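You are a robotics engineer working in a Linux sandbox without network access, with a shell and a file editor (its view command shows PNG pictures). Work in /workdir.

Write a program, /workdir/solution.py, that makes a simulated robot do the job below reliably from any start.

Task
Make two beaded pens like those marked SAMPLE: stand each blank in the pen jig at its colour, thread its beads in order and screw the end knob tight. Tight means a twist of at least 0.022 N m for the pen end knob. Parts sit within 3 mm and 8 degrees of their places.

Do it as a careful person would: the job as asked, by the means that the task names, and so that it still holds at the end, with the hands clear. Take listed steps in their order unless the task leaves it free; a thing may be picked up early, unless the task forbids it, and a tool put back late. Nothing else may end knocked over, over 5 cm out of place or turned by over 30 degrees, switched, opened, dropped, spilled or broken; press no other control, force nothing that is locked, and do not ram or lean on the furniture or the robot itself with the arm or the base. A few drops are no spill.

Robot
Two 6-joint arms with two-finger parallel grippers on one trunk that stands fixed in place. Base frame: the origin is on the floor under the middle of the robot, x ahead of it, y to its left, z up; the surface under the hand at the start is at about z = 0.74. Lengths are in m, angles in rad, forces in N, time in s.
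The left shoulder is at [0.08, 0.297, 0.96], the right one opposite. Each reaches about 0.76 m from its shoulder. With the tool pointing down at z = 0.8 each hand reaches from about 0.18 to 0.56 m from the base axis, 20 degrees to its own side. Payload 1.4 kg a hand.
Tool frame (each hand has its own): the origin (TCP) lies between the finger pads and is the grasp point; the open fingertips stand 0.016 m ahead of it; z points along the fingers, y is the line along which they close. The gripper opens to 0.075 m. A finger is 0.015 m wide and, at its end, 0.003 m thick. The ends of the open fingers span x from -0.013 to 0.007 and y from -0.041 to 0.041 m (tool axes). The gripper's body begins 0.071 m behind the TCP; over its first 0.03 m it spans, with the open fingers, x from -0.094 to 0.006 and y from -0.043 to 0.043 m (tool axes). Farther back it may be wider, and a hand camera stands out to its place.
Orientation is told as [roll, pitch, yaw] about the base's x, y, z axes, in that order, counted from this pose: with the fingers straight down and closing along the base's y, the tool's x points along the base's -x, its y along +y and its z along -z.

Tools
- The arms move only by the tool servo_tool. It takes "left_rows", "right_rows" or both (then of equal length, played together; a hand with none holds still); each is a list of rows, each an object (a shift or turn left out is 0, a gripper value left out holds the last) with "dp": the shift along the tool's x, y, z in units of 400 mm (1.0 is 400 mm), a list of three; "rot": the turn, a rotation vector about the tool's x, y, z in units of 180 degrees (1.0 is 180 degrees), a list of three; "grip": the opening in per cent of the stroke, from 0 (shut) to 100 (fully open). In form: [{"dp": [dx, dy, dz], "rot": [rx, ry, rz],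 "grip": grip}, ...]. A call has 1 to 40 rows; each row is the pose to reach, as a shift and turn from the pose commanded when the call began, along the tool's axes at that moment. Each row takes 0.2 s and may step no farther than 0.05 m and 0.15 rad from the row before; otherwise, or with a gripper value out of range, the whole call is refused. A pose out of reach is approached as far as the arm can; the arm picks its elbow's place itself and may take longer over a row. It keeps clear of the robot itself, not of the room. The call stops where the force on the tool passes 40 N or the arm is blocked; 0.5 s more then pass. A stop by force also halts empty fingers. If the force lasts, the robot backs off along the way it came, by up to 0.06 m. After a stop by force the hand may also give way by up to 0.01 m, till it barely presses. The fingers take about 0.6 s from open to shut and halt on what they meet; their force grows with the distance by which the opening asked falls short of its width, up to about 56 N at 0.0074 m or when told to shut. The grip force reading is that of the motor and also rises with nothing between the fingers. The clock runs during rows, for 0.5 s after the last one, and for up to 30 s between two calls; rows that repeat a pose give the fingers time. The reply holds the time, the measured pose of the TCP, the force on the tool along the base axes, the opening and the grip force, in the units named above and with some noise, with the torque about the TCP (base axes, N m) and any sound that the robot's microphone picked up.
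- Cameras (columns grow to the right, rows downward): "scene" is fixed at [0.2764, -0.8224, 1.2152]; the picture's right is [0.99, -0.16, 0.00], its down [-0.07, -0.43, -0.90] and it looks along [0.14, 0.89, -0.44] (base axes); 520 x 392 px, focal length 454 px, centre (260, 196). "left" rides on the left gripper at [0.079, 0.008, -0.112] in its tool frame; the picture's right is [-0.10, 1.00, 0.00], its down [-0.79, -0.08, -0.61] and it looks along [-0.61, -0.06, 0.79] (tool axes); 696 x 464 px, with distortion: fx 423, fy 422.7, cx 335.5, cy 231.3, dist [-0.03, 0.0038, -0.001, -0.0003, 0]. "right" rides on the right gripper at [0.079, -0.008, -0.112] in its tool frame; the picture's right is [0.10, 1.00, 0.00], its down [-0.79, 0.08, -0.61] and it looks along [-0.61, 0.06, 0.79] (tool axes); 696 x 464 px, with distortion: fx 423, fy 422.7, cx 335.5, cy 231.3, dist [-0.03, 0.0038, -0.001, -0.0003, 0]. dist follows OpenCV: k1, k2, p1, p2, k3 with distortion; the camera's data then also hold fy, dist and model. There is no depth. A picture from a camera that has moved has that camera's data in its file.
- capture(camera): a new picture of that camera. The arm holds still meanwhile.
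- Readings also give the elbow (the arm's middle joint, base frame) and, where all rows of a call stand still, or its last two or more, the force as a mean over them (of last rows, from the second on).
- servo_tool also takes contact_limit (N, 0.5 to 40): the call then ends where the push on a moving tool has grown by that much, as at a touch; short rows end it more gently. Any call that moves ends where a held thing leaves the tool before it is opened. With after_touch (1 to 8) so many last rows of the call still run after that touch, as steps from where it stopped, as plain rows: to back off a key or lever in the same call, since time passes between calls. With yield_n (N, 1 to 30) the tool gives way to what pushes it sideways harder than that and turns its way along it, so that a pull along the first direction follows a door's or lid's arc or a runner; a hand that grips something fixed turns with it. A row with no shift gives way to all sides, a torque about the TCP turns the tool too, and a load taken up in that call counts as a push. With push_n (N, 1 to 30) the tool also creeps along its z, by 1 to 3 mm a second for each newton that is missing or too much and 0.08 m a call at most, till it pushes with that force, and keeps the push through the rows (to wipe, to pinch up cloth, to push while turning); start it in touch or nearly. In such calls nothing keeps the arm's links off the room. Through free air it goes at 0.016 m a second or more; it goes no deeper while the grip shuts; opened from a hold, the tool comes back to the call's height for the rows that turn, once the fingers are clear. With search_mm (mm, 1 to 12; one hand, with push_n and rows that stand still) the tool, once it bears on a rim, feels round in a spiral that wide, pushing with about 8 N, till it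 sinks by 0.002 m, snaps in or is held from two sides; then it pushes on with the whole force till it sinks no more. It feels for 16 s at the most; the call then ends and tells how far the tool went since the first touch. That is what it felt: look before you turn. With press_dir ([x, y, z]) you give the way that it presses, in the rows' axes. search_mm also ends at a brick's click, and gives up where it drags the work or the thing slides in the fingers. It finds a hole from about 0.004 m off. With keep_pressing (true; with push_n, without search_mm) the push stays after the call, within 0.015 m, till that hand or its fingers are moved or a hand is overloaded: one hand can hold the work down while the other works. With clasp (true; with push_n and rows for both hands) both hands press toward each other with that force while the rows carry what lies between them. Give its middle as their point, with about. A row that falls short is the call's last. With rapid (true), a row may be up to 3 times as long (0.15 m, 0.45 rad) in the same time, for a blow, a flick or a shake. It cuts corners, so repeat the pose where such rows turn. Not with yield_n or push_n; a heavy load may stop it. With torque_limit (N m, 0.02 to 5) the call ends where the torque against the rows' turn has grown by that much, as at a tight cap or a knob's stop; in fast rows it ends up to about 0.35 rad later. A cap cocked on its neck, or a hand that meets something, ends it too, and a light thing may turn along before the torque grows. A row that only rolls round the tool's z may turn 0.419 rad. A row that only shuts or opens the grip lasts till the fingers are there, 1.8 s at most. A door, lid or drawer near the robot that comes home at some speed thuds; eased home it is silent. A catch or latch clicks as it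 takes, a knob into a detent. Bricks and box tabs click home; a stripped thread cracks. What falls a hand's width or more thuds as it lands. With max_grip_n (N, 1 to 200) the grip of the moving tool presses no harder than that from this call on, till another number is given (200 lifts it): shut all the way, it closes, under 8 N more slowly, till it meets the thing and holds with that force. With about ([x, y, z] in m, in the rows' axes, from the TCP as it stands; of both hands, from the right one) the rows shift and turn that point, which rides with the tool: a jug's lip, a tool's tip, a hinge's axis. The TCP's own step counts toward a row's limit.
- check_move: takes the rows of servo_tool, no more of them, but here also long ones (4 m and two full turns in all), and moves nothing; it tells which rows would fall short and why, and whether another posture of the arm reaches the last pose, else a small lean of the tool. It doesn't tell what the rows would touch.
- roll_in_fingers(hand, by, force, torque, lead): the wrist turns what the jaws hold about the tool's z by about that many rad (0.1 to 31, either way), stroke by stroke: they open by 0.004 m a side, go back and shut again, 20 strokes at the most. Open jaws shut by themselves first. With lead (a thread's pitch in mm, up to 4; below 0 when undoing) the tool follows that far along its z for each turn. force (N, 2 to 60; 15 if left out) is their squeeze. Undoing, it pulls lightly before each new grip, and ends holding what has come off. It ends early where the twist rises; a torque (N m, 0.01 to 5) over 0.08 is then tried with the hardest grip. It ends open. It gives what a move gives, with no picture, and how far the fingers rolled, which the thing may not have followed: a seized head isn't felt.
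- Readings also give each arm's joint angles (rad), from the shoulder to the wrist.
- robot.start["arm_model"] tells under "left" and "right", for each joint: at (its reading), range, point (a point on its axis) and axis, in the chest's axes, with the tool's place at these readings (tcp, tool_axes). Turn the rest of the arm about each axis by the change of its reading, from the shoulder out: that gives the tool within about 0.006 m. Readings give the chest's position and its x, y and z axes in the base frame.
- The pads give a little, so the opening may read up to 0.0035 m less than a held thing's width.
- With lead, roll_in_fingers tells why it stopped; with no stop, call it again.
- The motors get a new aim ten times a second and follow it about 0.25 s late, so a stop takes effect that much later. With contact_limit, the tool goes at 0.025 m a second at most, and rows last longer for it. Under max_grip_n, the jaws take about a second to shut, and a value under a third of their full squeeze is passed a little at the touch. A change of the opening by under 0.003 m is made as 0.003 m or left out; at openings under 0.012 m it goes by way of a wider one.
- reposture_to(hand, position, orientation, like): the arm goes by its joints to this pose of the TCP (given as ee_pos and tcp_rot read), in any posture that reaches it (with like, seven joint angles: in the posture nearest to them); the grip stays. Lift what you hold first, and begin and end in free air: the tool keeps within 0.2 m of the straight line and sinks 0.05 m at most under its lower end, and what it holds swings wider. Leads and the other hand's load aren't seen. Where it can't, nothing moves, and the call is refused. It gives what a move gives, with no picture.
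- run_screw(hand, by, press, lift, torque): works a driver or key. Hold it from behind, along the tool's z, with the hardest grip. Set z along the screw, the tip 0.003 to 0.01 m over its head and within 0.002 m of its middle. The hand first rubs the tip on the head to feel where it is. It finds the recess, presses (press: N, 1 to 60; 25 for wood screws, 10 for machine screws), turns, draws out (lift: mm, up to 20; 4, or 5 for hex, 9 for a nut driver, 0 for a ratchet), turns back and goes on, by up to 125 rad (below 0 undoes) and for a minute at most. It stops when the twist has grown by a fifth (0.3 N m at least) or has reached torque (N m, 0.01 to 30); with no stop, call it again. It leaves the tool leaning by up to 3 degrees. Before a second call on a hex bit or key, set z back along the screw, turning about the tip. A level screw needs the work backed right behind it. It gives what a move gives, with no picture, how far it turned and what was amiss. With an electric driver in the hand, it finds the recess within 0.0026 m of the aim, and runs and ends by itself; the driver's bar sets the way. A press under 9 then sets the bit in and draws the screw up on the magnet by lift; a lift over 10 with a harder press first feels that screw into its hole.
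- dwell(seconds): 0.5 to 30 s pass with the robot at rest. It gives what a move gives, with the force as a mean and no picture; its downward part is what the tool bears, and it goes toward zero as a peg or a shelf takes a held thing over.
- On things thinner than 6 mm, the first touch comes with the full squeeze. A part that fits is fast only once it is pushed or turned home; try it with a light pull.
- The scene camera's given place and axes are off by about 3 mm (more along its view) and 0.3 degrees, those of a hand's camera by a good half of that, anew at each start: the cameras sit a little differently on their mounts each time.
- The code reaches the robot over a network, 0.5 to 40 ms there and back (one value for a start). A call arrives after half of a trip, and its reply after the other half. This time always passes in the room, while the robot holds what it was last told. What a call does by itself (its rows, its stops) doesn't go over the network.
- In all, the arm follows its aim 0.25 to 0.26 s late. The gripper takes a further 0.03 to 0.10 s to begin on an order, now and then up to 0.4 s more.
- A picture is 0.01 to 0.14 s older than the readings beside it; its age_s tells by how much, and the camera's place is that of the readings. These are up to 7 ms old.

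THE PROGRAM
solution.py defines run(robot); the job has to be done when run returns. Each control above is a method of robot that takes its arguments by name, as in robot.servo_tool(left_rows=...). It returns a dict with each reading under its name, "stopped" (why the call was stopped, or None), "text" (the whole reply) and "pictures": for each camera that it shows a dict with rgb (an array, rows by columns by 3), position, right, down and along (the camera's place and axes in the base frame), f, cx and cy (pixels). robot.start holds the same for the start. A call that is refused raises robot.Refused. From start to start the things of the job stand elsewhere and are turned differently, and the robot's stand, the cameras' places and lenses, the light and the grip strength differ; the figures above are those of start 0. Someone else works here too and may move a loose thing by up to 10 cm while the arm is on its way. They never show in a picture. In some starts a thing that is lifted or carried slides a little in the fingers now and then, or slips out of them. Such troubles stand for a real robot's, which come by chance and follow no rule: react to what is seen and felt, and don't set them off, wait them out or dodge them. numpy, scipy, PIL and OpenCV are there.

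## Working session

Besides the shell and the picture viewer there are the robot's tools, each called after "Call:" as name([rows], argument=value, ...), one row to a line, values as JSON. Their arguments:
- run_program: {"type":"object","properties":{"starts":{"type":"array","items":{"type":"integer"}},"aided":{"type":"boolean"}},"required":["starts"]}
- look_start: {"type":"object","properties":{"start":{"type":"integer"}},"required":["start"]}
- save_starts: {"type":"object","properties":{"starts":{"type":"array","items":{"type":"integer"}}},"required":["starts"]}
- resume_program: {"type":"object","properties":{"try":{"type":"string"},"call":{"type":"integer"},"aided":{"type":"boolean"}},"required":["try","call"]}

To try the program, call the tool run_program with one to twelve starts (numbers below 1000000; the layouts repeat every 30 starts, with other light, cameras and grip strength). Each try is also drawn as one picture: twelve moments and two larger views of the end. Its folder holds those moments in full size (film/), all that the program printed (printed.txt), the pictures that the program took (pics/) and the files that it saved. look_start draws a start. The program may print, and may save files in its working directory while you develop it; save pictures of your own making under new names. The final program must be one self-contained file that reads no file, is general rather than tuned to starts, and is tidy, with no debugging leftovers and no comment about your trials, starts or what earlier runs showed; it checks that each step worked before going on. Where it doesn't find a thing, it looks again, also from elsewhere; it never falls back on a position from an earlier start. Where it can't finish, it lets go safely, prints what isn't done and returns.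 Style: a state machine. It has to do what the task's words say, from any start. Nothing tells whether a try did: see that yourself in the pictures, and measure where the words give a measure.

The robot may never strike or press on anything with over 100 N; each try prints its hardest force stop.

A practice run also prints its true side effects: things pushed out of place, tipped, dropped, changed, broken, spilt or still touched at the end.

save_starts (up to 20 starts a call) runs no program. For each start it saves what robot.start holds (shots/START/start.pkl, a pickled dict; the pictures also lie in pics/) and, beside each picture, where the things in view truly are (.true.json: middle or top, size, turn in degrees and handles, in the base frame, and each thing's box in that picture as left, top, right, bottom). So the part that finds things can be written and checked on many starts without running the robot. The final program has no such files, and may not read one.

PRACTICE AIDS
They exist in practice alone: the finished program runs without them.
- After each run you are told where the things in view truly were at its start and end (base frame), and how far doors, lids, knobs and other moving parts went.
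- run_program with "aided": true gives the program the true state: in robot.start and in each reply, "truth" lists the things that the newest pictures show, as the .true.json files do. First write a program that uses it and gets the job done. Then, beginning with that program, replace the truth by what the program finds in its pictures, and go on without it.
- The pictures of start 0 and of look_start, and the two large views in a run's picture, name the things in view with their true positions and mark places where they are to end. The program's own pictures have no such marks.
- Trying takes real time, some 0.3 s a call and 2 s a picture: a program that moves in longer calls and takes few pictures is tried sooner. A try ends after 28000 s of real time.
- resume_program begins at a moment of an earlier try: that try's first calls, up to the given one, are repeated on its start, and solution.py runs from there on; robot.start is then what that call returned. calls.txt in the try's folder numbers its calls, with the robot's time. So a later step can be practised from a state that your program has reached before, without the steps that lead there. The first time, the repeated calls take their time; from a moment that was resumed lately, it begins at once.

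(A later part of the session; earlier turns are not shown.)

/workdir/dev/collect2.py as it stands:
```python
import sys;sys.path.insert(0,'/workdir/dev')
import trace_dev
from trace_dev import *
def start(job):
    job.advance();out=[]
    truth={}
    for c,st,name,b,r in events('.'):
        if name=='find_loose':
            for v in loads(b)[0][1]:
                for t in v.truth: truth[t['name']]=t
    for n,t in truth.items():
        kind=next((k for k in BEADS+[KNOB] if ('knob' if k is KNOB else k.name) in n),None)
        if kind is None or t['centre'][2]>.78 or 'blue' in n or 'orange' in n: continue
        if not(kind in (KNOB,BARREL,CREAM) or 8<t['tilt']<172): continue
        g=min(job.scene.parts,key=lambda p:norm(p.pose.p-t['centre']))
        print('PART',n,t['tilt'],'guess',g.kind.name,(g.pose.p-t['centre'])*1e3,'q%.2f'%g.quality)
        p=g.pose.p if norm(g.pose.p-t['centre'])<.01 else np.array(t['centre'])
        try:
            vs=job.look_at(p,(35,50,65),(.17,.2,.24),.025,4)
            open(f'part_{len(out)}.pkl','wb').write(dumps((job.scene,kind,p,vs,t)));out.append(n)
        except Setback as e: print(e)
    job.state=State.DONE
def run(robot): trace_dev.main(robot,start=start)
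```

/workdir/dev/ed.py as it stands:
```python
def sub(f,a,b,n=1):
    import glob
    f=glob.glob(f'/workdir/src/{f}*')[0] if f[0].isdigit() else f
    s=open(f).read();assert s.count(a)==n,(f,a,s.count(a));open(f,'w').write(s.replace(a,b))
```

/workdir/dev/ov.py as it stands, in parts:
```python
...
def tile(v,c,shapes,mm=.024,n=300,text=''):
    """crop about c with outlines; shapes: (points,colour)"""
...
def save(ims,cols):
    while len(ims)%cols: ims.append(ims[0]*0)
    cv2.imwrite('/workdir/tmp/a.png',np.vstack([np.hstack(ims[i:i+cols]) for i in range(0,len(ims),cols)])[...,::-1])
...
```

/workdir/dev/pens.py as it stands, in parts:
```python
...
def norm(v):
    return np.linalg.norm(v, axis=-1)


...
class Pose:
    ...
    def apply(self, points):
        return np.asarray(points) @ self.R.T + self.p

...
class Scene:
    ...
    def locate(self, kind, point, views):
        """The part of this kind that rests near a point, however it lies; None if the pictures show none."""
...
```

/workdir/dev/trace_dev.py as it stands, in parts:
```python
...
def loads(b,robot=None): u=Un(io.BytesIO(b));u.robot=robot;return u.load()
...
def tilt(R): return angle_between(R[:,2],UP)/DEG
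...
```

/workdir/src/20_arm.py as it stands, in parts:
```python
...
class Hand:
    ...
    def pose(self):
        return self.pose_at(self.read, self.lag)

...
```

Call:
run_program(starts=[1,2,5,8,10,13,16,17,18,20,22,28], aided=true)

```text
start 1: the program ran to its end; ended at 126 s after 77 calls; force stops 0; side effects: none; picture: runs/026_start1/film.png
truly, at the start (base frame, m): pink pen blank middle [0.64, 0.003, 0.827], turned -89.0 degrees; cream ball bead middle [0.47, -0.26, 0.749], turned 15.0 degrees; gold spacer bead middle [0.368, -0.295, 0.752], turned -36.0 degrees; red book bead middle [0.543, 0.109, 0.751], turned 36.0 degrees; gold spacer bead middle [0.604, -0.115, 0.744], turned 174.0 degrees; pink ball bead middle [0.434, -0.049, 0.748], turned -141.0 degrees; teal pen blank middle [0.639, 0.063, 0.827], turned -89.0 degrees; purple cube bead middle [0.446, 0.069, 0.755], turned 180.0 degrees; yellow daisy bead middle [0.534, -0.414, 0.745], turned -87.0 degrees; white barrel bead middle [0.551, -0.202, 0.75], turned -9.0 degrees; gold spacer bead middle [0.355, -0.149, 0.752], turned 22.0 degrees; green ball bead middle [0.508, 0.036, 0.748], turned -17.0 degrees; pen end knob middle [0.546, 0.071, 0.748], turned -146.0 degrees; pen end knob middle [0.389, 0.086, 0.756], turned -82.0 degrees; orange cube bead middle [0.362, -0.232, 0.755], turned -93.0 degrees; bead board middle [0.387, -0.21, 0.746], turned -93.0 degrees
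truly, at the end (base frame, m): pink pen blank middle [0.64, 0.003, 0.827], turned -89.0 degrees; cream ball bead middle [0.47, -0.26, 0.749], turned 15.0 degrees; gold spacer bead middle [0.368, -0.295, 0.752], turned -36.0 degrees; red book bead middle [0.543, 0.109, 0.751], turned 36.0 degrees; gold spacer bead middle [0.604, -0.115, 0.744], turned 174.0 degrees; pink ball bead middle [0.434, -0.049, 0.748], turned -141.0 degrees; teal pen blank middle [0.639, 0.063, 0.827], turned -89.0 degrees; purple cube bead middle [0.446, 0.069, 0.755], turned 180.0 degrees; yellow daisy bead middle [0.534, -0.414, 0.745], turned -87.0 degrees; white barrel bead middle [0.551, -0.202, 0.75], turned -9.0 degrees; gold spacer bead middle [0.355, -0.149, 0.752], turned 22.0 degrees; green ball bead middle [0.508, 0.036, 0.748], turned -17.0 degrees; pen end knob middle [0.546, 0.071, 0.748], turned -146.0 degrees; pen blank holder middle [0.64, 0.033, 0.76], turned -89.0 degrees; bead board middle [0.41, 0.112, 0.746], turned -82.0 degrees; blue ball bead middle [0.376, 0.178, 0.756], turned -82.0 degrees
PART cream ball bead 38 guess cream ball [-0.4  0.5 -0.6] q2.07
PART white barrel bead 0 guess white barrel [3.5 3.3 0.2] q1.51
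PART pen end knob 0 guess end knob [ 1.2  0.4 -0.2] q0.62
SUM calls 77 t 125 real 0 pens {} tight set() setbacks []

start 2: the program ran to its end; ended at 151 s after 87 calls; force stops 0; side effects: none; picture: runs/026_start2/film.png
truly, at the start (base frame, m): pink pen blank middle [0.625, 0.035, 0.827], turned -98.0 degrees; cream ball bead middle [0.554, -0.321, 0.748], turned 37.0 degrees; gold spacer bead middle [0.435, -0.388, 0.752], turned 98.0 degrees; red book bead middle [0.491, 0.168, 0.759], turned -96.0 degrees; gold spacer bead middle [0.539, -0.193, 0.744], turned -177.0 degrees; pink ball bead middle [0.415, -0.002, 0.748], turned -96.0 degrees; teal pen blank middle [0.633, 0.094, 0.827], turned -98.0 degrees; purple cube bead middle [0.515, 0.106, 0.752], turned 38.0 degrees; yellow daisy bead middle [0.495, -0.497, 0.745], turned 49.0 degrees; white barrel bead middle [0.365, -0.292, 0.758], turned 70.0 degrees; gold spacer bead middle [0.368, -0.339, 0.752], turned -131.0 degrees; green ball bead middle [0.48, 0.076, 0.756], turned -96.0 degrees; pen end knob middle [0.496, 0.213, 0.756], turned -96.0 degrees; pen end knob middle [0.438, 0.127, 0.756], turned -96.0 degrees; blue ball bead middle [0.448, 0.219, 0.756], turned -96.0 degrees; bead board middle [0.464, 0.147, 0.746], turned -96.0 degrees
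truly, at the end (base frame, m): pink pen blank middle [0.625, 0.035, 0.827], turned -98.0 degrees; cream ball bead middle [0.554, -0.321, 0.748], turned 37.0 degrees; gold spacer bead middle [0.435, -0.388, 0.752], turned 98.0 degrees; red book bead middle [0.491, 0.168, 0.759], turned -96.0 degrees; gold spacer bead middle [0.539, -0.193, 0.744], turned -177.0 degrees; pink ball bead middle [0.415, -0.002, 0.748], turned -96.0 degrees; teal pen blank middle [0.633, 0.094, 0.827], turned -98.0 degrees; purple cube bead middle [0.515, 0.106, 0.752], turned 38.0 degrees; yellow daisy bead middle [0.495, -0.497, 0.745], turned 49.0 degrees; white barrel bead middle [0.365, -0.292, 0.758], turned 70.0 degrees; gold spacer bead middle [0.368, -0.339, 0.752], turned -131.0 degrees; green ball bead middle [0.48, 0.077, 0.756], turned -96.0 degrees; pen end knob middle [0.496, 0.213, 0.756], turned -96.0 degrees; pen end knob middle [0.438, 0.127, 0.756], turned -96.0 degrees; bead board middle [0.464, 0.147, 0.746], turned -96.0 degrees; pen blank holder middle [0.629, 0.065, 0.76], turned -98.0 degrees
PART cream ball bead 0 guess cream ball [-1.3 -0.8 -1.5] q1.70
PART purple cube bead 40 guess purple cube [-1.6  0.8 -0.8] q1.50
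PART white barrel bead 0 guess white barrel [-0.5  0.2  1.3] q1.73
PART pen end knob 0 guess end knob [-1.3  0.4 -0.3] q0.84
SUM calls 87 t 151 real 0 pens {} tight set() setbacks []

start 5: the program ran to its end; ended at 159 s after 87 calls; force stops 0; side effects: none; picture: runs/026_start5/film.png
truly, at the start (base frame, m): pink pen blank middle [0.686, 0.018, 0.827], turned -77.0 degrees; cream ball bead middle [0.507, -0.323, 0.756], turned -90.0 degrees; gold spacer bead middle [0.426, -0.446, 0.744], turned 28.0 degrees; red book bead middle [0.498, 0.12, 0.749], turned 137.0 degrees; gold spacer bead middle [0.593, -0.18, 0.744], turned 55.0 degrees; pink ball bead middle [0.393, 0.007, 0.748], turned 147.0 degrees; teal pen blank middle [0.673, 0.077, 0.827], turned -77.0 degrees; purple cube bead middle [0.442, 0.115, 0.755], turned -110.0 degrees; yellow daisy bead middle [0.649, -0.378, 0.745], turned 109.0 degrees; white barrel bead middle [0.341, -0.261, 0.75], turned -56.0 degrees; gold spacer bead middle [0.416, -0.276, 0.744], turned 148.0 degrees; green ball bead middle [0.604, 0.031, 0.748], turned 135.0 degrees; pen end knob middle [0.483, 0.191, 0.756], turned 90.0 degrees; pen end knob middle [0.397, 0.131, 0.756], turned -110.0 degrees; blue ball bead middle [0.429, 0.218, 0.756], turned -110.0 degrees; bead board middle [0.427, 0.145, 0.746], turned -110.0 degrees
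truly, at the end (base frame, m): pink pen blank middle [0.686, 0.018, 0.827], turned -77.0 degrees; cream ball bead middle [0.507, -0.323, 0.756], turned -90.0 degrees; gold spacer bead middle [0.426, -0.446, 0.744], turned 28.0 degrees; red book bead middle [0.53, 0.039, 0.749], turned 80.0 degrees; gold spacer bead middle [0.593, -0.18, 0.744], turned 55.0 degrees; pink ball bead middle [0.393, 0.007, 0.748], turned 147.0 degrees; teal pen blank middle [0.673, 0.077, 0.827], turned -77.0 degrees; purple cube bead middle [0.442, 0.115, 0.755], turned -110.0 degrees; yellow daisy bead middle [0.649, -0.378, 0.745], turned 109.0 degrees; white barrel bead middle [0.341, -0.261, 0.75], turned -56.0 degrees; gold spacer bead middle [0.416, -0.276, 0.744], turned 148.0 degrees; green ball bead middle [0.604, 0.031, 0.748], turned 135.0 degrees; pen end knob middle [0.397, 0.131, 0.756], turned -110.0 degrees; bead board middle [0.427, 0.145, 0.746], turned -110.0 degrees; blue ball bead middle [0.429, 0.218, 0.756], turned -110.0 degrees; letter f block middle [0.453, 0.285, 0.752], turned -95.0 degrees
PART cream ball bead 0 guess cream ball [ 0.3 -0.4 -1.6] q1.33
PART red book bead 90 guess red book [-0.5  1.1 -0. ] q1.28
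PART white barrel bead 0 guess white barrel [-0.1  0.5  1.7] q1.26
PART pen end knob 0 guess end knob [0.  1.3 0.1] q1.00
SUM calls 87 t 159 real 0 pens {} tight set() setbacks []

start 8: the program ran to its end; ended at 111 s after 75 calls; force stops 0; side effects: none; picture: runs/026_start8/film.png
truly, at the start (base frame, m): pink pen blank middle [0.625, 0.092, 0.827], turned -123.0 degrees; cream ball bead middle [0.531, -0.256, 0.749], turned -132.0 degrees; gold spacer bead middle [0.441, -0.33, 0.752], turned -58.0 degrees; red book bead middle [0.514, 0.171, 0.759], turned 21.0 degrees; gold spacer bead middle [0.392, -0.189, 0.752], turned -112.0 degrees; pink ball bead middle [0.434, 0.01, 0.748], turned -37.0 degrees; teal pen blank middle [0.657, 0.143, 0.827], turned -123.0 degrees; purple cube bead middle [0.519, 0.122, 0.755], turned 23.0 degrees; yellow daisy bead middle [0.618, -0.399, 0.745], turned -19.0 degrees; white barrel bead middle [0.369, -0.213, 0.758], turned -58.0 degrees; gold spacer bead middle [0.393, -0.252, 0.752], turned -58.0 degrees; green ball bead middle [0.638, -0.082, 0.748], turned -149.0 degrees; pen end knob middle [0.541, 0.216, 0.756], turned -93.0 degrees; pen end knob middle [0.325, -0.035, 0.748], turned 38.0 degrees; letter f block middle [0.453, 0.285, 0.752], turned -95.0 degrees; blue ball bead middle [0.493, 0.218, 0.756], turned -93.0 degrees
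truly, at the end (base frame, m): pink pen blank middle [0.625, 0.092, 0.827], turned -123.0 degrees; cream ball bead middle [0.531, -0.256, 0.749], turned -132.0 degrees; gold spacer bead middle [0.441, -0.33, 0.752], turned -58.0 degrees; red book bead middle [0.514, 0.171, 0.759], turned 21.0 degrees; gold spacer bead middle [0.392, -0.189, 0.752], turned -112.0 degrees; pink ball bead middle [0.434, 0.01, 0.748], turned -37.0 degrees; teal pen blank middle [0.657, 0.143, 0.827], turned -123.0 degrees; purple cube bead middle [0.519, 0.122, 0.755], turned 23.0 degrees; yellow daisy bead middle [0.618, -0.399, 0.745], turned -19.0 degrees; white barrel bead middle [0.369, -0.213, 0.758], turned -58.0 degrees; gold spacer bead middle [0.393, -0.252, 0.752], turned -58.0 degrees; green ball bead middle [0.638, -0.082, 0.748], turned -149.0 degrees; pen end knob middle [0.541, 0.216, 0.756], turned -93.0 degrees; pen end knob middle [0.325, -0.035, 0.748], turned 38.0 degrees; bead board middle [0.425, -0.259, 0.746], turned -58.0 degrees; orange cube bead middle [0.417, -0.291, 0.755], turned -58.0 degrees
PART cream ball bead 59 guess cream ball [-0.8 -1.3 -2.2] q2.07
PART white barrel bead 0 guess white barrel [-0.9 -0.4  1.4] q2.12
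PART pen end knob 0 guess end knob [-0.4  1.4  0.1] q0.73
SUM calls 75 t 111 real 0 pens {} tight set() setbacks []

start 10: the program ran to its end; ended at 123 s after 77 calls; force stops 0; side effects: none; picture: runs/026_start10/film.png
truly, at the start (base frame, m): pink pen blank middle [0.685, 0.02, 0.827], turned -70.0 degrees; cream ball bead middle [0.413, -0.306, 0.756], turned -102.0 degrees; gold spacer bead middle [0.367, -0.332, 0.752], turned -142.0 degrees; red book bead middle [0.573, 0.076, 0.751], turned -27.0 degrees; gold spacer bead middle [0.547, -0.208, 0.744], turned -65.0 degrees; pink ball bead middle [0.403, 0.014, 0.748], turned 74.0 degrees; teal pen blank middle [0.665, 0.077, 0.827], turned -70.0 degrees; purple cube bead middle [0.44, 0.159, 0.755], turned -104.0 degrees; yellow daisy bead middle [0.53, -0.417, 0.745], turned -105.0 degrees; white barrel bead middle [0.386, -0.206, 0.758], turned -102.0 degrees; gold spacer bead middle [0.391, -0.262, 0.752], turned 43.0 degrees; green ball bead middle [0.496, 0.089, 0.748], turned 5.0 degrees; pen end knob middle [0.488, 0.222, 0.747], turned 77.0 degrees; pen end knob middle [0.393, 0.171, 0.756], turned -104.0 degrees; bead board middle [0.422, 0.187, 0.746], turned -104.0 degrees; blue ball bead middle [0.415, 0.26, 0.756], turned -104.0 degrees
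truly, at the end (base frame, m): pink pen blank middle [0.685, 0.02, 0.827], turned -70.0 degrees; cream ball bead middle [0.413, -0.306, 0.756], turned -102.0 degrees; gold spacer bead middle [0.367, -0.332, 0.752], turned -142.0 degrees; red book bead middle [0.573, 0.076, 0.751], turned -27.0 degrees; gold spacer bead middle [0.547, -0.208, 0.744], turned -65.0 degrees; pink ball bead middle [0.403, 0.014, 0.748], turned 74.0 degrees; teal pen blank middle [0.665, 0.077, 0.827], turned -70.0 degrees; purple cube bead middle [0.44, 0.159, 0.755], turned -104.0 degrees; yellow daisy bead middle [0.53, -0.417, 0.745], turned -105.0 degrees; white barrel bead middle [0.386, -0.207, 0.758], turned -102.0 degrees; gold spacer bead middle [0.391, -0.262, 0.752], turned 43.0 degrees; green ball bead middle [0.496, 0.089, 0.748], turned 5.0 degrees; pen end knob middle [0.393, 0.171, 0.756], turned -104.0 degrees; bead board middle [0.422, 0.187, 0.746], turned -104.0 degrees; blue ball bead middle [0.415, 0.26, 0.756], turned -104.0 degrees; orange cube bead middle [0.366, -0.296, 0.755], turned -102.0 degrees
PART cream ball bead 0 guess cream ball [-0.7 -1.6 -0.4] q2.07
PART white barrel bead 0 guess white barrel [-0.9 -0.6  1.3] q2.11
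PART pen end knob 0 guess end knob [-0.7 -0.4  1.2] q0.99
SUM calls 77 t 123 real 0 pens {} tight set() setbacks []

start 13: the program ran to its end; ended at 151 s after 86 calls; force stops 0; side effects: none; picture: runs/026_start13/film.png
truly, at the start (base frame, m): pink pen blank middle [0.672, 0.008, 0.827], turned -122.0 degrees; cream ball bead middle [0.415, -0.303, 0.756], turned -95.0 degrees; gold spacer bead middle [0.363, -0.344, 0.752], turned -95.0 degrees; red book bead middle [0.436, 0.011, 0.746], turned -72.0 degrees; gold spacer bead middle [0.593, -0.208, 0.744], turned 89.0 degrees; pink ball bead middle [0.484, -0.004, 0.748], turned 105.0 degrees; teal pen blank middle [0.704, 0.058, 0.827], turned -122.0 degrees; purple cube bead middle [0.631, -0.092, 0.747], turned 8.0 degrees; yellow daisy bead middle [0.42, -0.509, 0.745], turned -28.0 degrees; white barrel bead middle [0.437, -0.155, 0.75], turned -6.0 degrees; gold spacer bead middle [0.371, -0.253, 0.752], turned -95.0 degrees; green ball bead middle [0.573, -0.035, 0.748], turned 143.0 degrees; pen end knob middle [0.486, 0.07, 0.748], turned 117.0 degrees; pen end knob middle [0.336, -0.044, 0.756], turned -94.0 degrees; blue ball bead middle [0.344, 0.048, 0.756], turned -94.0 degrees; orange cube bead middle [0.367, -0.299, 0.755], turned -95.0 degrees
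truly, at the end (base frame, m): pink pen blank middle [0.672, 0.008, 0.827], turned -122.0 degrees; cream ball bead middle [0.415, -0.303, 0.756], turned -95.0 degrees; gold spacer bead middle [0.363, -0.344, 0.752], turned -95.0 degrees; red book bead middle [0.436, 0.011, 0.746], turned -72.0 degrees; gold spacer bead middle [0.593, -0.208, 0.744], turned 89.0 degrees; pink ball bead middle [0.484, -0.004, 0.748], turned 105.0 degrees; teal pen blank middle [0.704, 0.058, 0.827], turned -122.0 degrees; purple cube bead middle [0.631, -0.092, 0.747], turned 8.0 degrees; yellow daisy bead middle [0.42, -0.509, 0.745], turned -28.0 degrees; white barrel bead middle [0.437, -0.155, 0.75], turned -6.0 degrees; gold spacer bead middle [0.371, -0.253, 0.752], turned -95.0 degrees; green ball bead middle [0.573, -0.035, 0.748], turned 143.0 degrees; pen end knob middle [0.486, 0.07, 0.748], turned 117.0 degrees; pen end knob middle [0.336, -0.044, 0.756], turned -94.0 degrees; bead board middle [0.362, -0.023, 0.746], turned -94.0 degrees; blue ball bead middle [0.344, 0.048, 0.756], turned -94.0 degrees
PART cream ball bead 0 guess cream ball [-0.6 -0.2  0.8] q2.11
PART red book bead 90 guess red book [-0.9 -1.2  2.1] q1.73
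PART white barrel bead 0 guess white barrel [-1.3 -0.1  1.6] q1.91
PART pen end knob 0 guess end knob [-0.  -0.6  2.7] q1.06
SUM calls 86 t 150 real 0 pens {} tight set() setbacks []

start 16: the program ran to its end; ended at 136 s after 82 calls; force stops 0; side effects: none; picture: runs/026_start16/film.png
truly, at the start (base frame, m): pink pen blank middle [0.666, 0.033, 0.827], turned -105.0 degrees; cream ball bead middle [0.382, -0.249, 0.756], turned -54.0 degrees; gold spacer bead middle [0.37, -0.314, 0.752], turned -54.0 degrees; red book bead middle [0.442, 0.214, 0.759], turned -89.0 degrees; gold spacer bead middle [0.547, -0.161, 0.744], turned -66.0 degrees; pink ball bead middle [0.387, 0.0, 0.748], turned -48.0 degrees; teal pen blank middle [0.681, 0.091, 0.827], turned -105.0 degrees; purple cube bead middle [0.598, 0.059, 0.747], turned 178.0 degrees; yellow daisy bead middle [0.4, -0.384, 0.745], turned 12.0 degrees; white barrel bead middle [0.576, -0.082, 0.75], turned 43.0 degrees; gold spacer bead middle [0.288, -0.25, 0.748], turned 146.0 degrees; green ball bead middle [0.56, 0.018, 0.748], turned 84.0 degrees; pen end knob middle [0.458, 0.265, 0.756], turned -88.0 degrees; pen end knob middle [0.395, 0.142, 0.756], turned -5.0 degrees; blue ball bead middle [0.41, 0.263, 0.756], turned -88.0 degrees; bead board middle [0.437, 0.195, 0.746], turned -88.0 degrees
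truly, at the end (base frame, m): pink pen blank middle [0.666, 0.033, 0.827], turned -105.0 degrees; cream ball bead middle [0.382, -0.249, 0.756], turned -54.0 degrees; gold spacer bead middle [0.37, -0.314, 0.752], turned -54.0 degrees; red book bead middle [0.442, 0.214, 0.759], turned -89.0 degrees; gold spacer bead middle [0.547, -0.161, 0.744], turned -66.0 degrees; pink ball bead middle [0.387, 0.0, 0.748], turned -48.0 degrees; teal pen blank middle [0.681, 0.091, 0.827], turned -105.0 degrees; purple cube bead middle [0.598, 0.059, 0.747], turned 178.0 degrees; yellow daisy bead middle [0.4, -0.384, 0.745], turned 12.0 degrees; gold spacer bead middle [0.288, -0.25, 0.748], turned 146.0 degrees; pen end knob middle [0.458, 0.265, 0.756], turned -88.0 degrees; pen end knob middle [0.395, 0.142, 0.756], turned -5.0 degrees; bead board middle [0.437, 0.195, 0.746], turned -88.0 degrees; blue ball bead middle [0.41, 0.263, 0.756], turned -88.0 degrees; letter f block middle [0.453, 0.335, 0.752], turned -95.0 degrees; letter e block middle [0.52, 0.335, 0.752], turned -89.0 degrees
PART cream ball bead 0 guess cream ball [-0.9 -0.8  1. ] q1.99
PART gold spacer bead 58 guess gold spacer [-0.4  0.2  1. ] q1.14
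PART white barrel bead 0 guess white barrel [-1.  -0.8 -1.7] q1.16
PART pen end knob 0 guess end knob [-0.8  0.2  1. ] q1.00
SUM calls 82 t 136 real 0 pens {} tight set() setbacks []

start 17: the program ran to its end; ended at 168 s after 87 calls; force stops 0; side effects: none; picture: runs/026_start17/film.png
truly, at the start (base frame, m): pink pen blank middle [0.695, -0.042, 0.827], turned -106.0 degrees; cream ball bead middle [0.601, -0.409, 0.748], turned -134.0 degrees; gold spacer bead middle [0.476, -0.483, 0.744], turned -180.0 degrees; red book bead middle [0.549, 0.004, 0.751], turned 8.0 degrees; gold spacer bead middle [0.626, -0.175, 0.744], turned -5.0 degrees; pink ball bead middle [0.39, -0.061, 0.748], turned 81.0 degrees; teal pen blank middle [0.711, 0.016, 0.827], turned -106.0 degrees; purple cube bead middle [0.485, 0.123, 0.747], turned -148.0 degrees; yellow daisy bead middle [0.532, -0.483, 0.745], turned 87.0 degrees; white barrel bead middle [0.348, -0.163, 0.75], turned 75.0 degrees; gold spacer bead middle [0.459, -0.327, 0.752], turned -90.0 degrees; green ball bead middle [0.487, 0.039, 0.756], turned -52.0 degrees; pen end knob middle [0.412, 0.178, 0.756], turned -59.0 degrees; pen end knob middle [0.418, 0.074, 0.756], turned -59.0 degrees; blue ball bead middle [0.371, 0.153, 0.756], turned -59.0 degrees; bead board middle [0.427, 0.106, 0.746], turned -59.0 degrees
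truly, at the end (base frame, m): pink pen blank middle [0.695, -0.042, 0.827], turned -106.0 degrees; cream ball bead middle [0.601, -0.409, 0.748], turned -134.0 degrees; gold spacer bead middle [0.476, -0.483, 0.744], turned -180.0 degrees; red book bead middle [0.549, 0.004, 0.751], turned 8.0 degrees; gold spacer bead middle [0.626, -0.175, 0.744], turned -5.0 degrees; pink ball bead middle [0.39, -0.061, 0.748], turned 81.0 degrees; teal pen blank middle [0.711, 0.016, 0.827], turned -106.0 degrees; purple cube bead middle [0.485, 0.123, 0.747], turned -148.0 degrees; yellow daisy bead middle [0.532, -0.483, 0.745], turned 87.0 degrees; white barrel bead middle [0.348, -0.163, 0.75], turned 75.0 degrees; gold spacer bead middle [0.459, -0.327, 0.752], turned -90.0 degrees; green ball bead middle [0.487, 0.039, 0.756], turned -52.0 degrees; pen end knob middle [0.412, 0.178, 0.756], turned -59.0 degrees; pen end knob middle [0.418, 0.075, 0.756], turned -59.0 degrees; bead board middle [0.427, 0.106, 0.746], turned -59.0 degrees; blue ball bead middle [0.371, 0.153, 0.756], turned -59.0 degrees
PART cream ball bead 0 guess cream ball [-1.8 -1.6  0.3] q1.42
PART purple cube bead 90 guess purple cube [-0.4 -0.9  0.6] q1.56
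PART white barrel bead 0 guess white barrel [-1.7 -2.   2.7] q1.86
PART pen end knob 0 guess end knob [-0.6 -0.7  0. ] q0.90
SUM calls 87 t 167 real 0 pens {} tight set() setbacks []

start 18: the program ran to its end; ended at 131 s after 77 calls; force stops 0; side effects: none; picture: runs/026_start18/film.png
truly, at the start (base frame, m): pink pen blank middle [0.624, 0.057, 0.827], turned -124.0 degrees; cream ball bead middle [0.487, -0.341, 0.756], turned 23.0 degrees; gold spacer bead middle [0.446, -0.365, 0.752], turned -90.0 degrees; red book bead middle [0.459, 0.18, 0.759], turned -98.0 degrees; gold spacer bead middle [0.483, -0.169, 0.747], turned -131.0 degrees; pink ball bead middle [0.356, -0.001, 0.748], turned -103.0 degrees; teal pen blank middle [0.658, 0.107, 0.827], turned -124.0 degrees; purple cube bead middle [0.452, 0.134, 0.755], turned -98.0 degrees; yellow daisy bead middle [0.56, -0.349, 0.745], turned 147.0 degrees; white barrel bead middle [0.46, -0.145, 0.747], turned 156.0 degrees; gold spacer bead middle [0.269, -0.221, 0.744], turned 137.0 degrees; green ball bead middle [0.425, -0.073, 0.748], turned 96.0 degrees; pen end knob middle [0.545, 0.122, 0.748], turned -169.0 degrees; pen end knob middle [0.403, 0.151, 0.756], turned 167.0 degrees; blue ball bead middle [0.418, 0.232, 0.756], turned -98.0 degrees; bead board middle [0.432, 0.16, 0.746], turned -98.0 degrees
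truly, at the end (base frame, m): pink pen blank middle [0.624, 0.057, 0.827], turned -124.0 degrees; cream ball bead middle [0.487, -0.341, 0.756], turned 23.0 degrees; gold spacer bead middle [0.446, -0.365, 0.752], turned -90.0 degrees; red book bead middle [0.459, 0.18, 0.759], turned -98.0 degrees; gold spacer bead middle [0.483, -0.169, 0.747], turned -131.0 degrees; pink ball bead middle [0.356, -0.001, 0.748], turned -103.0 degrees; teal pen blank middle [0.658, 0.107, 0.827], turned -124.0 degrees; purple cube bead middle [0.452, 0.134, 0.755], turned -98.0 degrees; yellow daisy bead middle [0.56, -0.349, 0.745], turned 147.0 degrees; white barrel bead middle [0.46, -0.145, 0.747], turned 156.0 degrees; gold spacer bead middle [0.269, -0.221, 0.744], turned 137.0 degrees; green ball bead middle [0.425, -0.073, 0.748], turned 96.0 degrees; pen end knob middle [0.545, 0.122, 0.748], turned -169.0 degrees; pen end knob middle [0.403, 0.151, 0.756], turned 167.0 degrees; bead board middle [0.432, 0.16, 0.746], turned -98.0 degrees; blue ball bead middle [0.418, 0.232, 0.756], turned -98.0 degrees
PART cream ball bead 0 guess cream ball [-0.8  0.6 -1.4] q1.59
PART white barrel bead 85 guess white barrel [-2.7  1.1  0.9] q1.66
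PART pen end knob 0 guess end knob [-0.4  0.1  0.7] q1.00
SUM calls 77 t 131 real 0 pens {} tight set() setbacks []

start 20: the program ran to its end; ended at 131 s after 77 calls; force stops 0; side effects: none; picture: runs/026_start20/film.png
truly, at the start (base frame, m): pink pen blank middle [0.635, 0.07, 0.827], turned -90.0 degrees; cream ball bead middle [0.55, -0.309, 0.748], turned -61.0 degrees; gold spacer bead middle [0.461, -0.394, 0.748], turned 113.0 degrees; red book bead middle [0.423, 0.124, 0.759], turned -119.0 degrees; gold spacer bead middle [0.495, -0.227, 0.752], turned -86.0 degrees; pink ball bead middle [0.37, -0.08, 0.748], turned -83.0 degrees; teal pen blank middle [0.635, 0.13, 0.827], turned -90.0 degrees; purple cube bead middle [0.49, 0.11, 0.747], turned -168.0 degrees; yellow daisy bead middle [0.533, -0.464, 0.745], turned 8.0 degrees; white barrel bead middle [0.313, -0.224, 0.75], turned -180.0 degrees; gold spacer bead middle [0.482, -0.274, 0.752], turned 59.0 degrees; green ball bead middle [0.621, -0.077, 0.748], turned 40.0 degrees; pen end knob middle [0.532, 0.187, 0.748], turned -87.0 degrees; pen end knob middle [0.324, 0.078, 0.756], turned -112.0 degrees; blue ball bead middle [0.383, 0.196, 0.756], turned -120.0 degrees; bead board middle [0.37, 0.124, 0.746], turned -120.0 degrees
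truly, at the end (base frame, m): pink pen blank middle [0.635, 0.07, 0.827], turned -90.0 degrees; cream ball bead middle [0.55, -0.309, 0.748], turned -61.0 degrees; gold spacer bead middle [0.461, -0.394, 0.748], turned 113.0 degrees; gold spacer bead middle [0.495, -0.227, 0.752], turned -86.0 degrees; pink ball bead middle [0.37, -0.08, 0.748], turned -83.0 degrees; teal pen blank middle [0.635, 0.13, 0.827], turned -90.0 degrees; yellow daisy bead middle [0.533, -0.464, 0.745], turned 8.0 degrees; white barrel bead middle [0.313, -0.224, 0.75], turned -180.0 degrees; gold spacer bead middle [0.482, -0.274, 0.752], turned 59.0 degrees; green ball bead middle [0.621, -0.077, 0.748], turned 40.0 degrees; pen end knob middle [0.532, 0.187, 0.748], turned -87.0 degrees; pen end knob middle [0.324, 0.078, 0.756], turned -112.0 degrees; bead board middle [0.37, 0.124, 0.746], turned -120.0 degrees; letter e block middle [0.52, 0.285, 0.752], turned -89.0 degrees; orange cube bead middle [0.454, -0.322, 0.755], turned -86.0 degrees; letter l block middle [0.453, 0.345, 0.752], turned -94.0 degrees
PART cream ball bead 0 guess cream ball [ 0.4 -1.6  0.2] q1.45
PART white barrel bead 0 guess white barrel [ 0.1 -2.   1.7] q1.55
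PART pen end knob 0 guess end knob [ 0.7 -1.5  0.4] q1.04
SUM calls 77 t 130 real 0 pens {} tight set() setbacks []

start 22: the program ran to its end; ended at 134 s after 77 calls; force stops 0; side effects: none; picture: runs/026_start22/film.png
truly, at the start (base frame, m): pink pen blank middle [0.602, -0.005, 0.827], turned -73.0 degrees; cream ball bead middle [0.523, -0.382, 0.756], turned -45.0 degrees; gold spacer bead middle [0.41, -0.256, 0.744], turned 86.0 degrees; red book bead middle [0.438, 0.179, 0.759], turned -76.0 degrees; gold spacer bead middle [0.577, -0.289, 0.744], turned -62.0 degrees; pink ball bead middle [0.429, -0.043, 0.748], turned -64.0 degrees; teal pen blank middle [0.585, 0.052, 0.827], turned -73.0 degrees; purple cube bead middle [0.449, 0.134, 0.755], turned -76.0 degrees; yellow daisy bead middle [0.542, -0.438, 0.753], turned -160.0 degrees; white barrel bead middle [0.42, -0.158, 0.75], turned 138.0 degrees; gold spacer bead middle [0.486, -0.323, 0.752], turned -97.0 degrees; green ball bead middle [0.426, 0.017, 0.748], turned -133.0 degrees; pen end knob middle [0.491, 0.218, 0.747], turned -83.0 degrees; pen end knob middle [0.402, 0.122, 0.756], turned -76.0 degrees; blue ball bead middle [0.38, 0.212, 0.756], turned -76.0 degrees; bead board middle [0.42, 0.15, 0.746], turned -76.0 degrees
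truly, at the end (base frame, m): pink pen blank middle [0.602, -0.005, 0.827], turned -73.0 degrees; cream ball bead middle [0.523, -0.382, 0.756], turned -45.0 degrees; gold spacer bead middle [0.41, -0.256, 0.744], turned 86.0 degrees; red book bead middle [0.438, 0.179, 0.759], turned -76.0 degrees; gold spacer bead middle [0.577, -0.289, 0.744], turned -62.0 degrees; pink ball bead middle [0.429, -0.043, 0.748], turned -64.0 degrees; teal pen blank middle [0.585, 0.052, 0.827], turned -73.0 degrees; purple cube bead middle [0.449, 0.134, 0.755], turned -76.0 degrees; yellow daisy bead middle [0.542, -0.438, 0.753], turned -160.0 degrees; white barrel bead middle [0.42, -0.158, 0.75], turned 138.0 degrees; gold spacer bead middle [0.486, -0.323, 0.752], turned -97.0 degrees; green ball bead middle [0.426, 0.017, 0.748], turned -133.0 degrees; pen end knob middle [0.491, 0.218, 0.747], turned -83.0 degrees; pen end knob middle [0.402, 0.122, 0.756], turned -76.0 degrees; bead board middle [0.42, 0.15, 0.746], turned -76.0 degrees; blue ball bead middle [0.38, 0.212, 0.756], turned -76.0 degrees
PART cream ball bead 0 guess cream ball [-0.6  0.3 -0.2] q1.42
PART white barrel bead 0 guess white barrel [-1.7  0.1  2.6] q1.64
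PART pen end knob 0 guess end knob [-0.3  0.2  0.4] q0.93
SUM calls 77 t 134 real 0 pens {} tight set() setbacks []

start 28: the program ran to its end; ended at 133 s after 77 calls; force stops 0; side effects: none; picture: runs/026_start28/film.png
truly, at the start (base frame, m): pink pen blank middle [0.654, -0.001, 0.827], turned -115.0 degrees; cream ball bead middle [0.434, -0.347, 0.756], turned -89.0 degrees; gold spacer bead middle [0.541, -0.403, 0.744], turned 44.0 degrees; red book bead middle [0.497, 0.125, 0.759], turned -66.0 degrees; gold spacer bead middle [0.554, -0.245, 0.744], turned 83.0 degrees; pink ball bead middle [0.381, -0.05, 0.748], turned -115.0 degrees; teal pen blank middle [0.679, 0.054, 0.827], turned -115.0 degrees; purple cube bead middle [0.515, 0.083, 0.755], turned -66.0 degrees; yellow daisy bead middle [0.443, -0.443, 0.745], turned 33.0 degrees; white barrel bead middle [0.509, -0.277, 0.75], turned -85.0 degrees; gold spacer bead middle [0.386, -0.301, 0.752], turned -89.0 degrees; green ball bead middle [0.626, -0.082, 0.748], turned 135.0 degrees; pen end knob middle [0.536, 0.17, 0.747], turned -104.0 degrees; pen end knob middle [0.464, 0.068, 0.756], turned 91.0 degrees; blue ball bead middle [0.434, 0.147, 0.756], turned -66.0 degrees; letter f block middle [0.453, 0.235, 0.752], turned -95.0 degrees
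truly, at the end (base frame, m): pink pen blank middle [0.654, -0.001, 0.827], turned -115.0 degrees; cream ball bead middle [0.434, -0.347, 0.756], turned -89.0 degrees; gold spacer bead middle [0.541, -0.403, 0.744], turned 44.0 degrees; red book bead middle [0.497, 0.125, 0.759], turned -66.0 degrees; gold spacer bead middle [0.554, -0.245, 0.744], turned 83.0 degrees; pink ball bead middle [0.381, -0.05, 0.748], turned -115.0 degrees; teal pen blank middle [0.679, 0.054, 0.827], turned -115.0 degrees; purple cube bead middle [0.515, 0.083, 0.755], turned -66.0 degrees; yellow daisy bead middle [0.443, -0.443, 0.745], turned 33.0 degrees; white barrel bead middle [0.509, -0.277, 0.75], turned -85.0 degrees; gold spacer bead middle [0.386, -0.301, 0.752], turned -89.0 degrees; green ball bead middle [0.626, -0.082, 0.748], turned 135.0 degrees; pen end knob middle [0.536, 0.17, 0.747], turned -104.0 degrees; pen end knob middle [0.464, 0.068, 0.756], turned 91.0 degrees; bead board middle [0.484, 0.094, 0.746], turned -66.0 degrees; blue ball bead middle [0.434, 0.147, 0.756], turned -66.0 degrees
PART cream ball bead 0 guess cream ball [-1.1 -0.2 -0.4] q1.63
PART white barrel bead 0 guess white barrel [-0.9 -1.1 -1.1] q1.50
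PART pen end knob 0 guess end knob [-1.3  1.3 -0.2] q0.87
SUM calls 77 t 133 real 0 pens {} tight set() setbacks []
```

```bash
cd /workdir && python - <<'E'
import sys;sys.path.insert(0,'dev')
from ed import sub
sub('dev/collect2.py',"truth[t['name']]=t","truth[t['name']+str(np.round(t['centre'],2))]=t")
sub('dev/collect2.py',"if not(kind in (KNOB,BARREL,CREAM) or 8<t['tilt']<172): continue","if not(kind in (KNOB,) and t['centre'][2]<.75 or 8<t['tilt']<172): continue")
E
cat > dev/tloc.py <<'E'
import sys;sys.path.insert(0,'/workdir/dev')
from ov import *
# tloc.py kind-substring nviews [first] : locate on collected close looks
def cases(key):
    for f in sorted(glob.glob('/workdir/runs/02[67]_*/part_*.pkl')):
        scene,kind,p,vs,t=loads(open(f,'rb').read())
        c=[x for v in vs for x in v.truth if x['name']==t['name'] and norm(np.array(x['centre'])-t['centre'])<.004]
        if c and (key in kind.name or key=='tilted' and 8<t['tilt']<172): yield f.split('/')[-2][4:],scene,kind,p,vs,t
if __name__=='__main__':
    ims=[];n=int(sys.argv[2])
    for run,scene,kind,p,vs,t in cases(sys.argv[1]):
        out=[]
        group=next((g for g in LOOKALIKES if kind in g),(kind,))
        for sel in ([vs[:2],vs[2:]] if n==2 else [vs]):
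            if not sel: continue
            t0=time.time();rs={k:scene.locate(k,p,sel) for k in group};r=rs[kind]
            rival=max([x.claim for k,x in rs.items() if x and k is not kind],default=0)
            out.append('None' if not r else f'c{r.claim:.2f}/{rival:.2f} tilt{min(tilt(r.pose.R),180-tilt(r.pose.R)) if kind is not KNOB else tilt(r.pose.R):3.0f} e{(r.pose.p-t["centre"])*1e3}')
            if sel is not vs[2:] and len(out)==1:
              for v in sel: ims.append(tile(v,p,[(r.pose.apply(r.kind.points),(0,255,0))]+[(r.pose.apply([[0,0,e*r.kind.height/2]]),(255,0,255)) for e in r.kind.bores] if r else [],.017,220,text=run))
        print(run,kind.name,'T',t['tilt'],' | '.join(out))
    save(ims[:40],8)
E
rm -f tmp/a.png; python dev/tloc.py knob 2
```

```text
start1 end knob T 0 c0.47/0.00 tilt  0 e[ 0.7 -1.5 -0.2] | c0.35/0.00 tilt  0 e[-2.3 -0.7  0.3]
start10 end knob T 0 c0.94/0.00 tilt 14 e[-0.5 -1.3  2. ] | c0.89/0.00 tilt 64 e[-0.  -0.9  2.6]
start13 end knob T 0 c0.71/0.00 tilt 16 e[-0.1 -0.4  3. ] | c0.86/0.00 tilt 51 e[-0.   0.3  2.2]
start16 end knob T 0 c0.47/0.00 tilt  0 e[-0.4 -0.3  1.1] | c0.47/0.00 tilt  0 e[ 0.5 -0.9  0.7]
start17 end knob T 0 c0.53/0.00 tilt  0 e[ 0.5 -0.3  1. ] | c0.68/0.00 tilt  0 e[1.3 0.8 1.2]
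start18 end knob T 0 c0.91/0.00 tilt  0 e[-0.6 -0.9  1.5] | c0.91/0.00 tilt 23 e[-1.2  0.7  1.3]
start2 end knob T 0 c0.52/0.00 tilt  0 e[-0.2  1.3  0.1] | c0.71/0.00 tilt  0 e[-0.6  0.3 -0. ]
start20 end knob T 0 c0.40/0.00 tilt  0 e[ 3.7 -3.   1.1] | c0.88/0.80 tilt 49 e[-0.4 -0.5  2.4]
start22 end knob T 0 c0.56/0.00 tilt 14 e[-0.2  0.1  1.1] | c0.63/0.00 tilt  0 e[1.4 1.5 1.6]
start28 end knob T 0 c0.53/0.00 tilt  0 e[-1.9 -0.6  1.5] | c0.42/0.00 tilt  0 e[-0.8  0.5  0.5]
start5 end knob T 0 c0.61/0.00 tilt  0 e[-0.3  1.1  0.9] | c0.83/0.00 tilt 64 e[0.1 0.  2. ]
start8 end knob T 0 c0.42/0.00 tilt 65 e[-0.5  1.2  1. ] | c0.40/0.00 tilt 90 e[ 5.9  3.9 -2.8]
```

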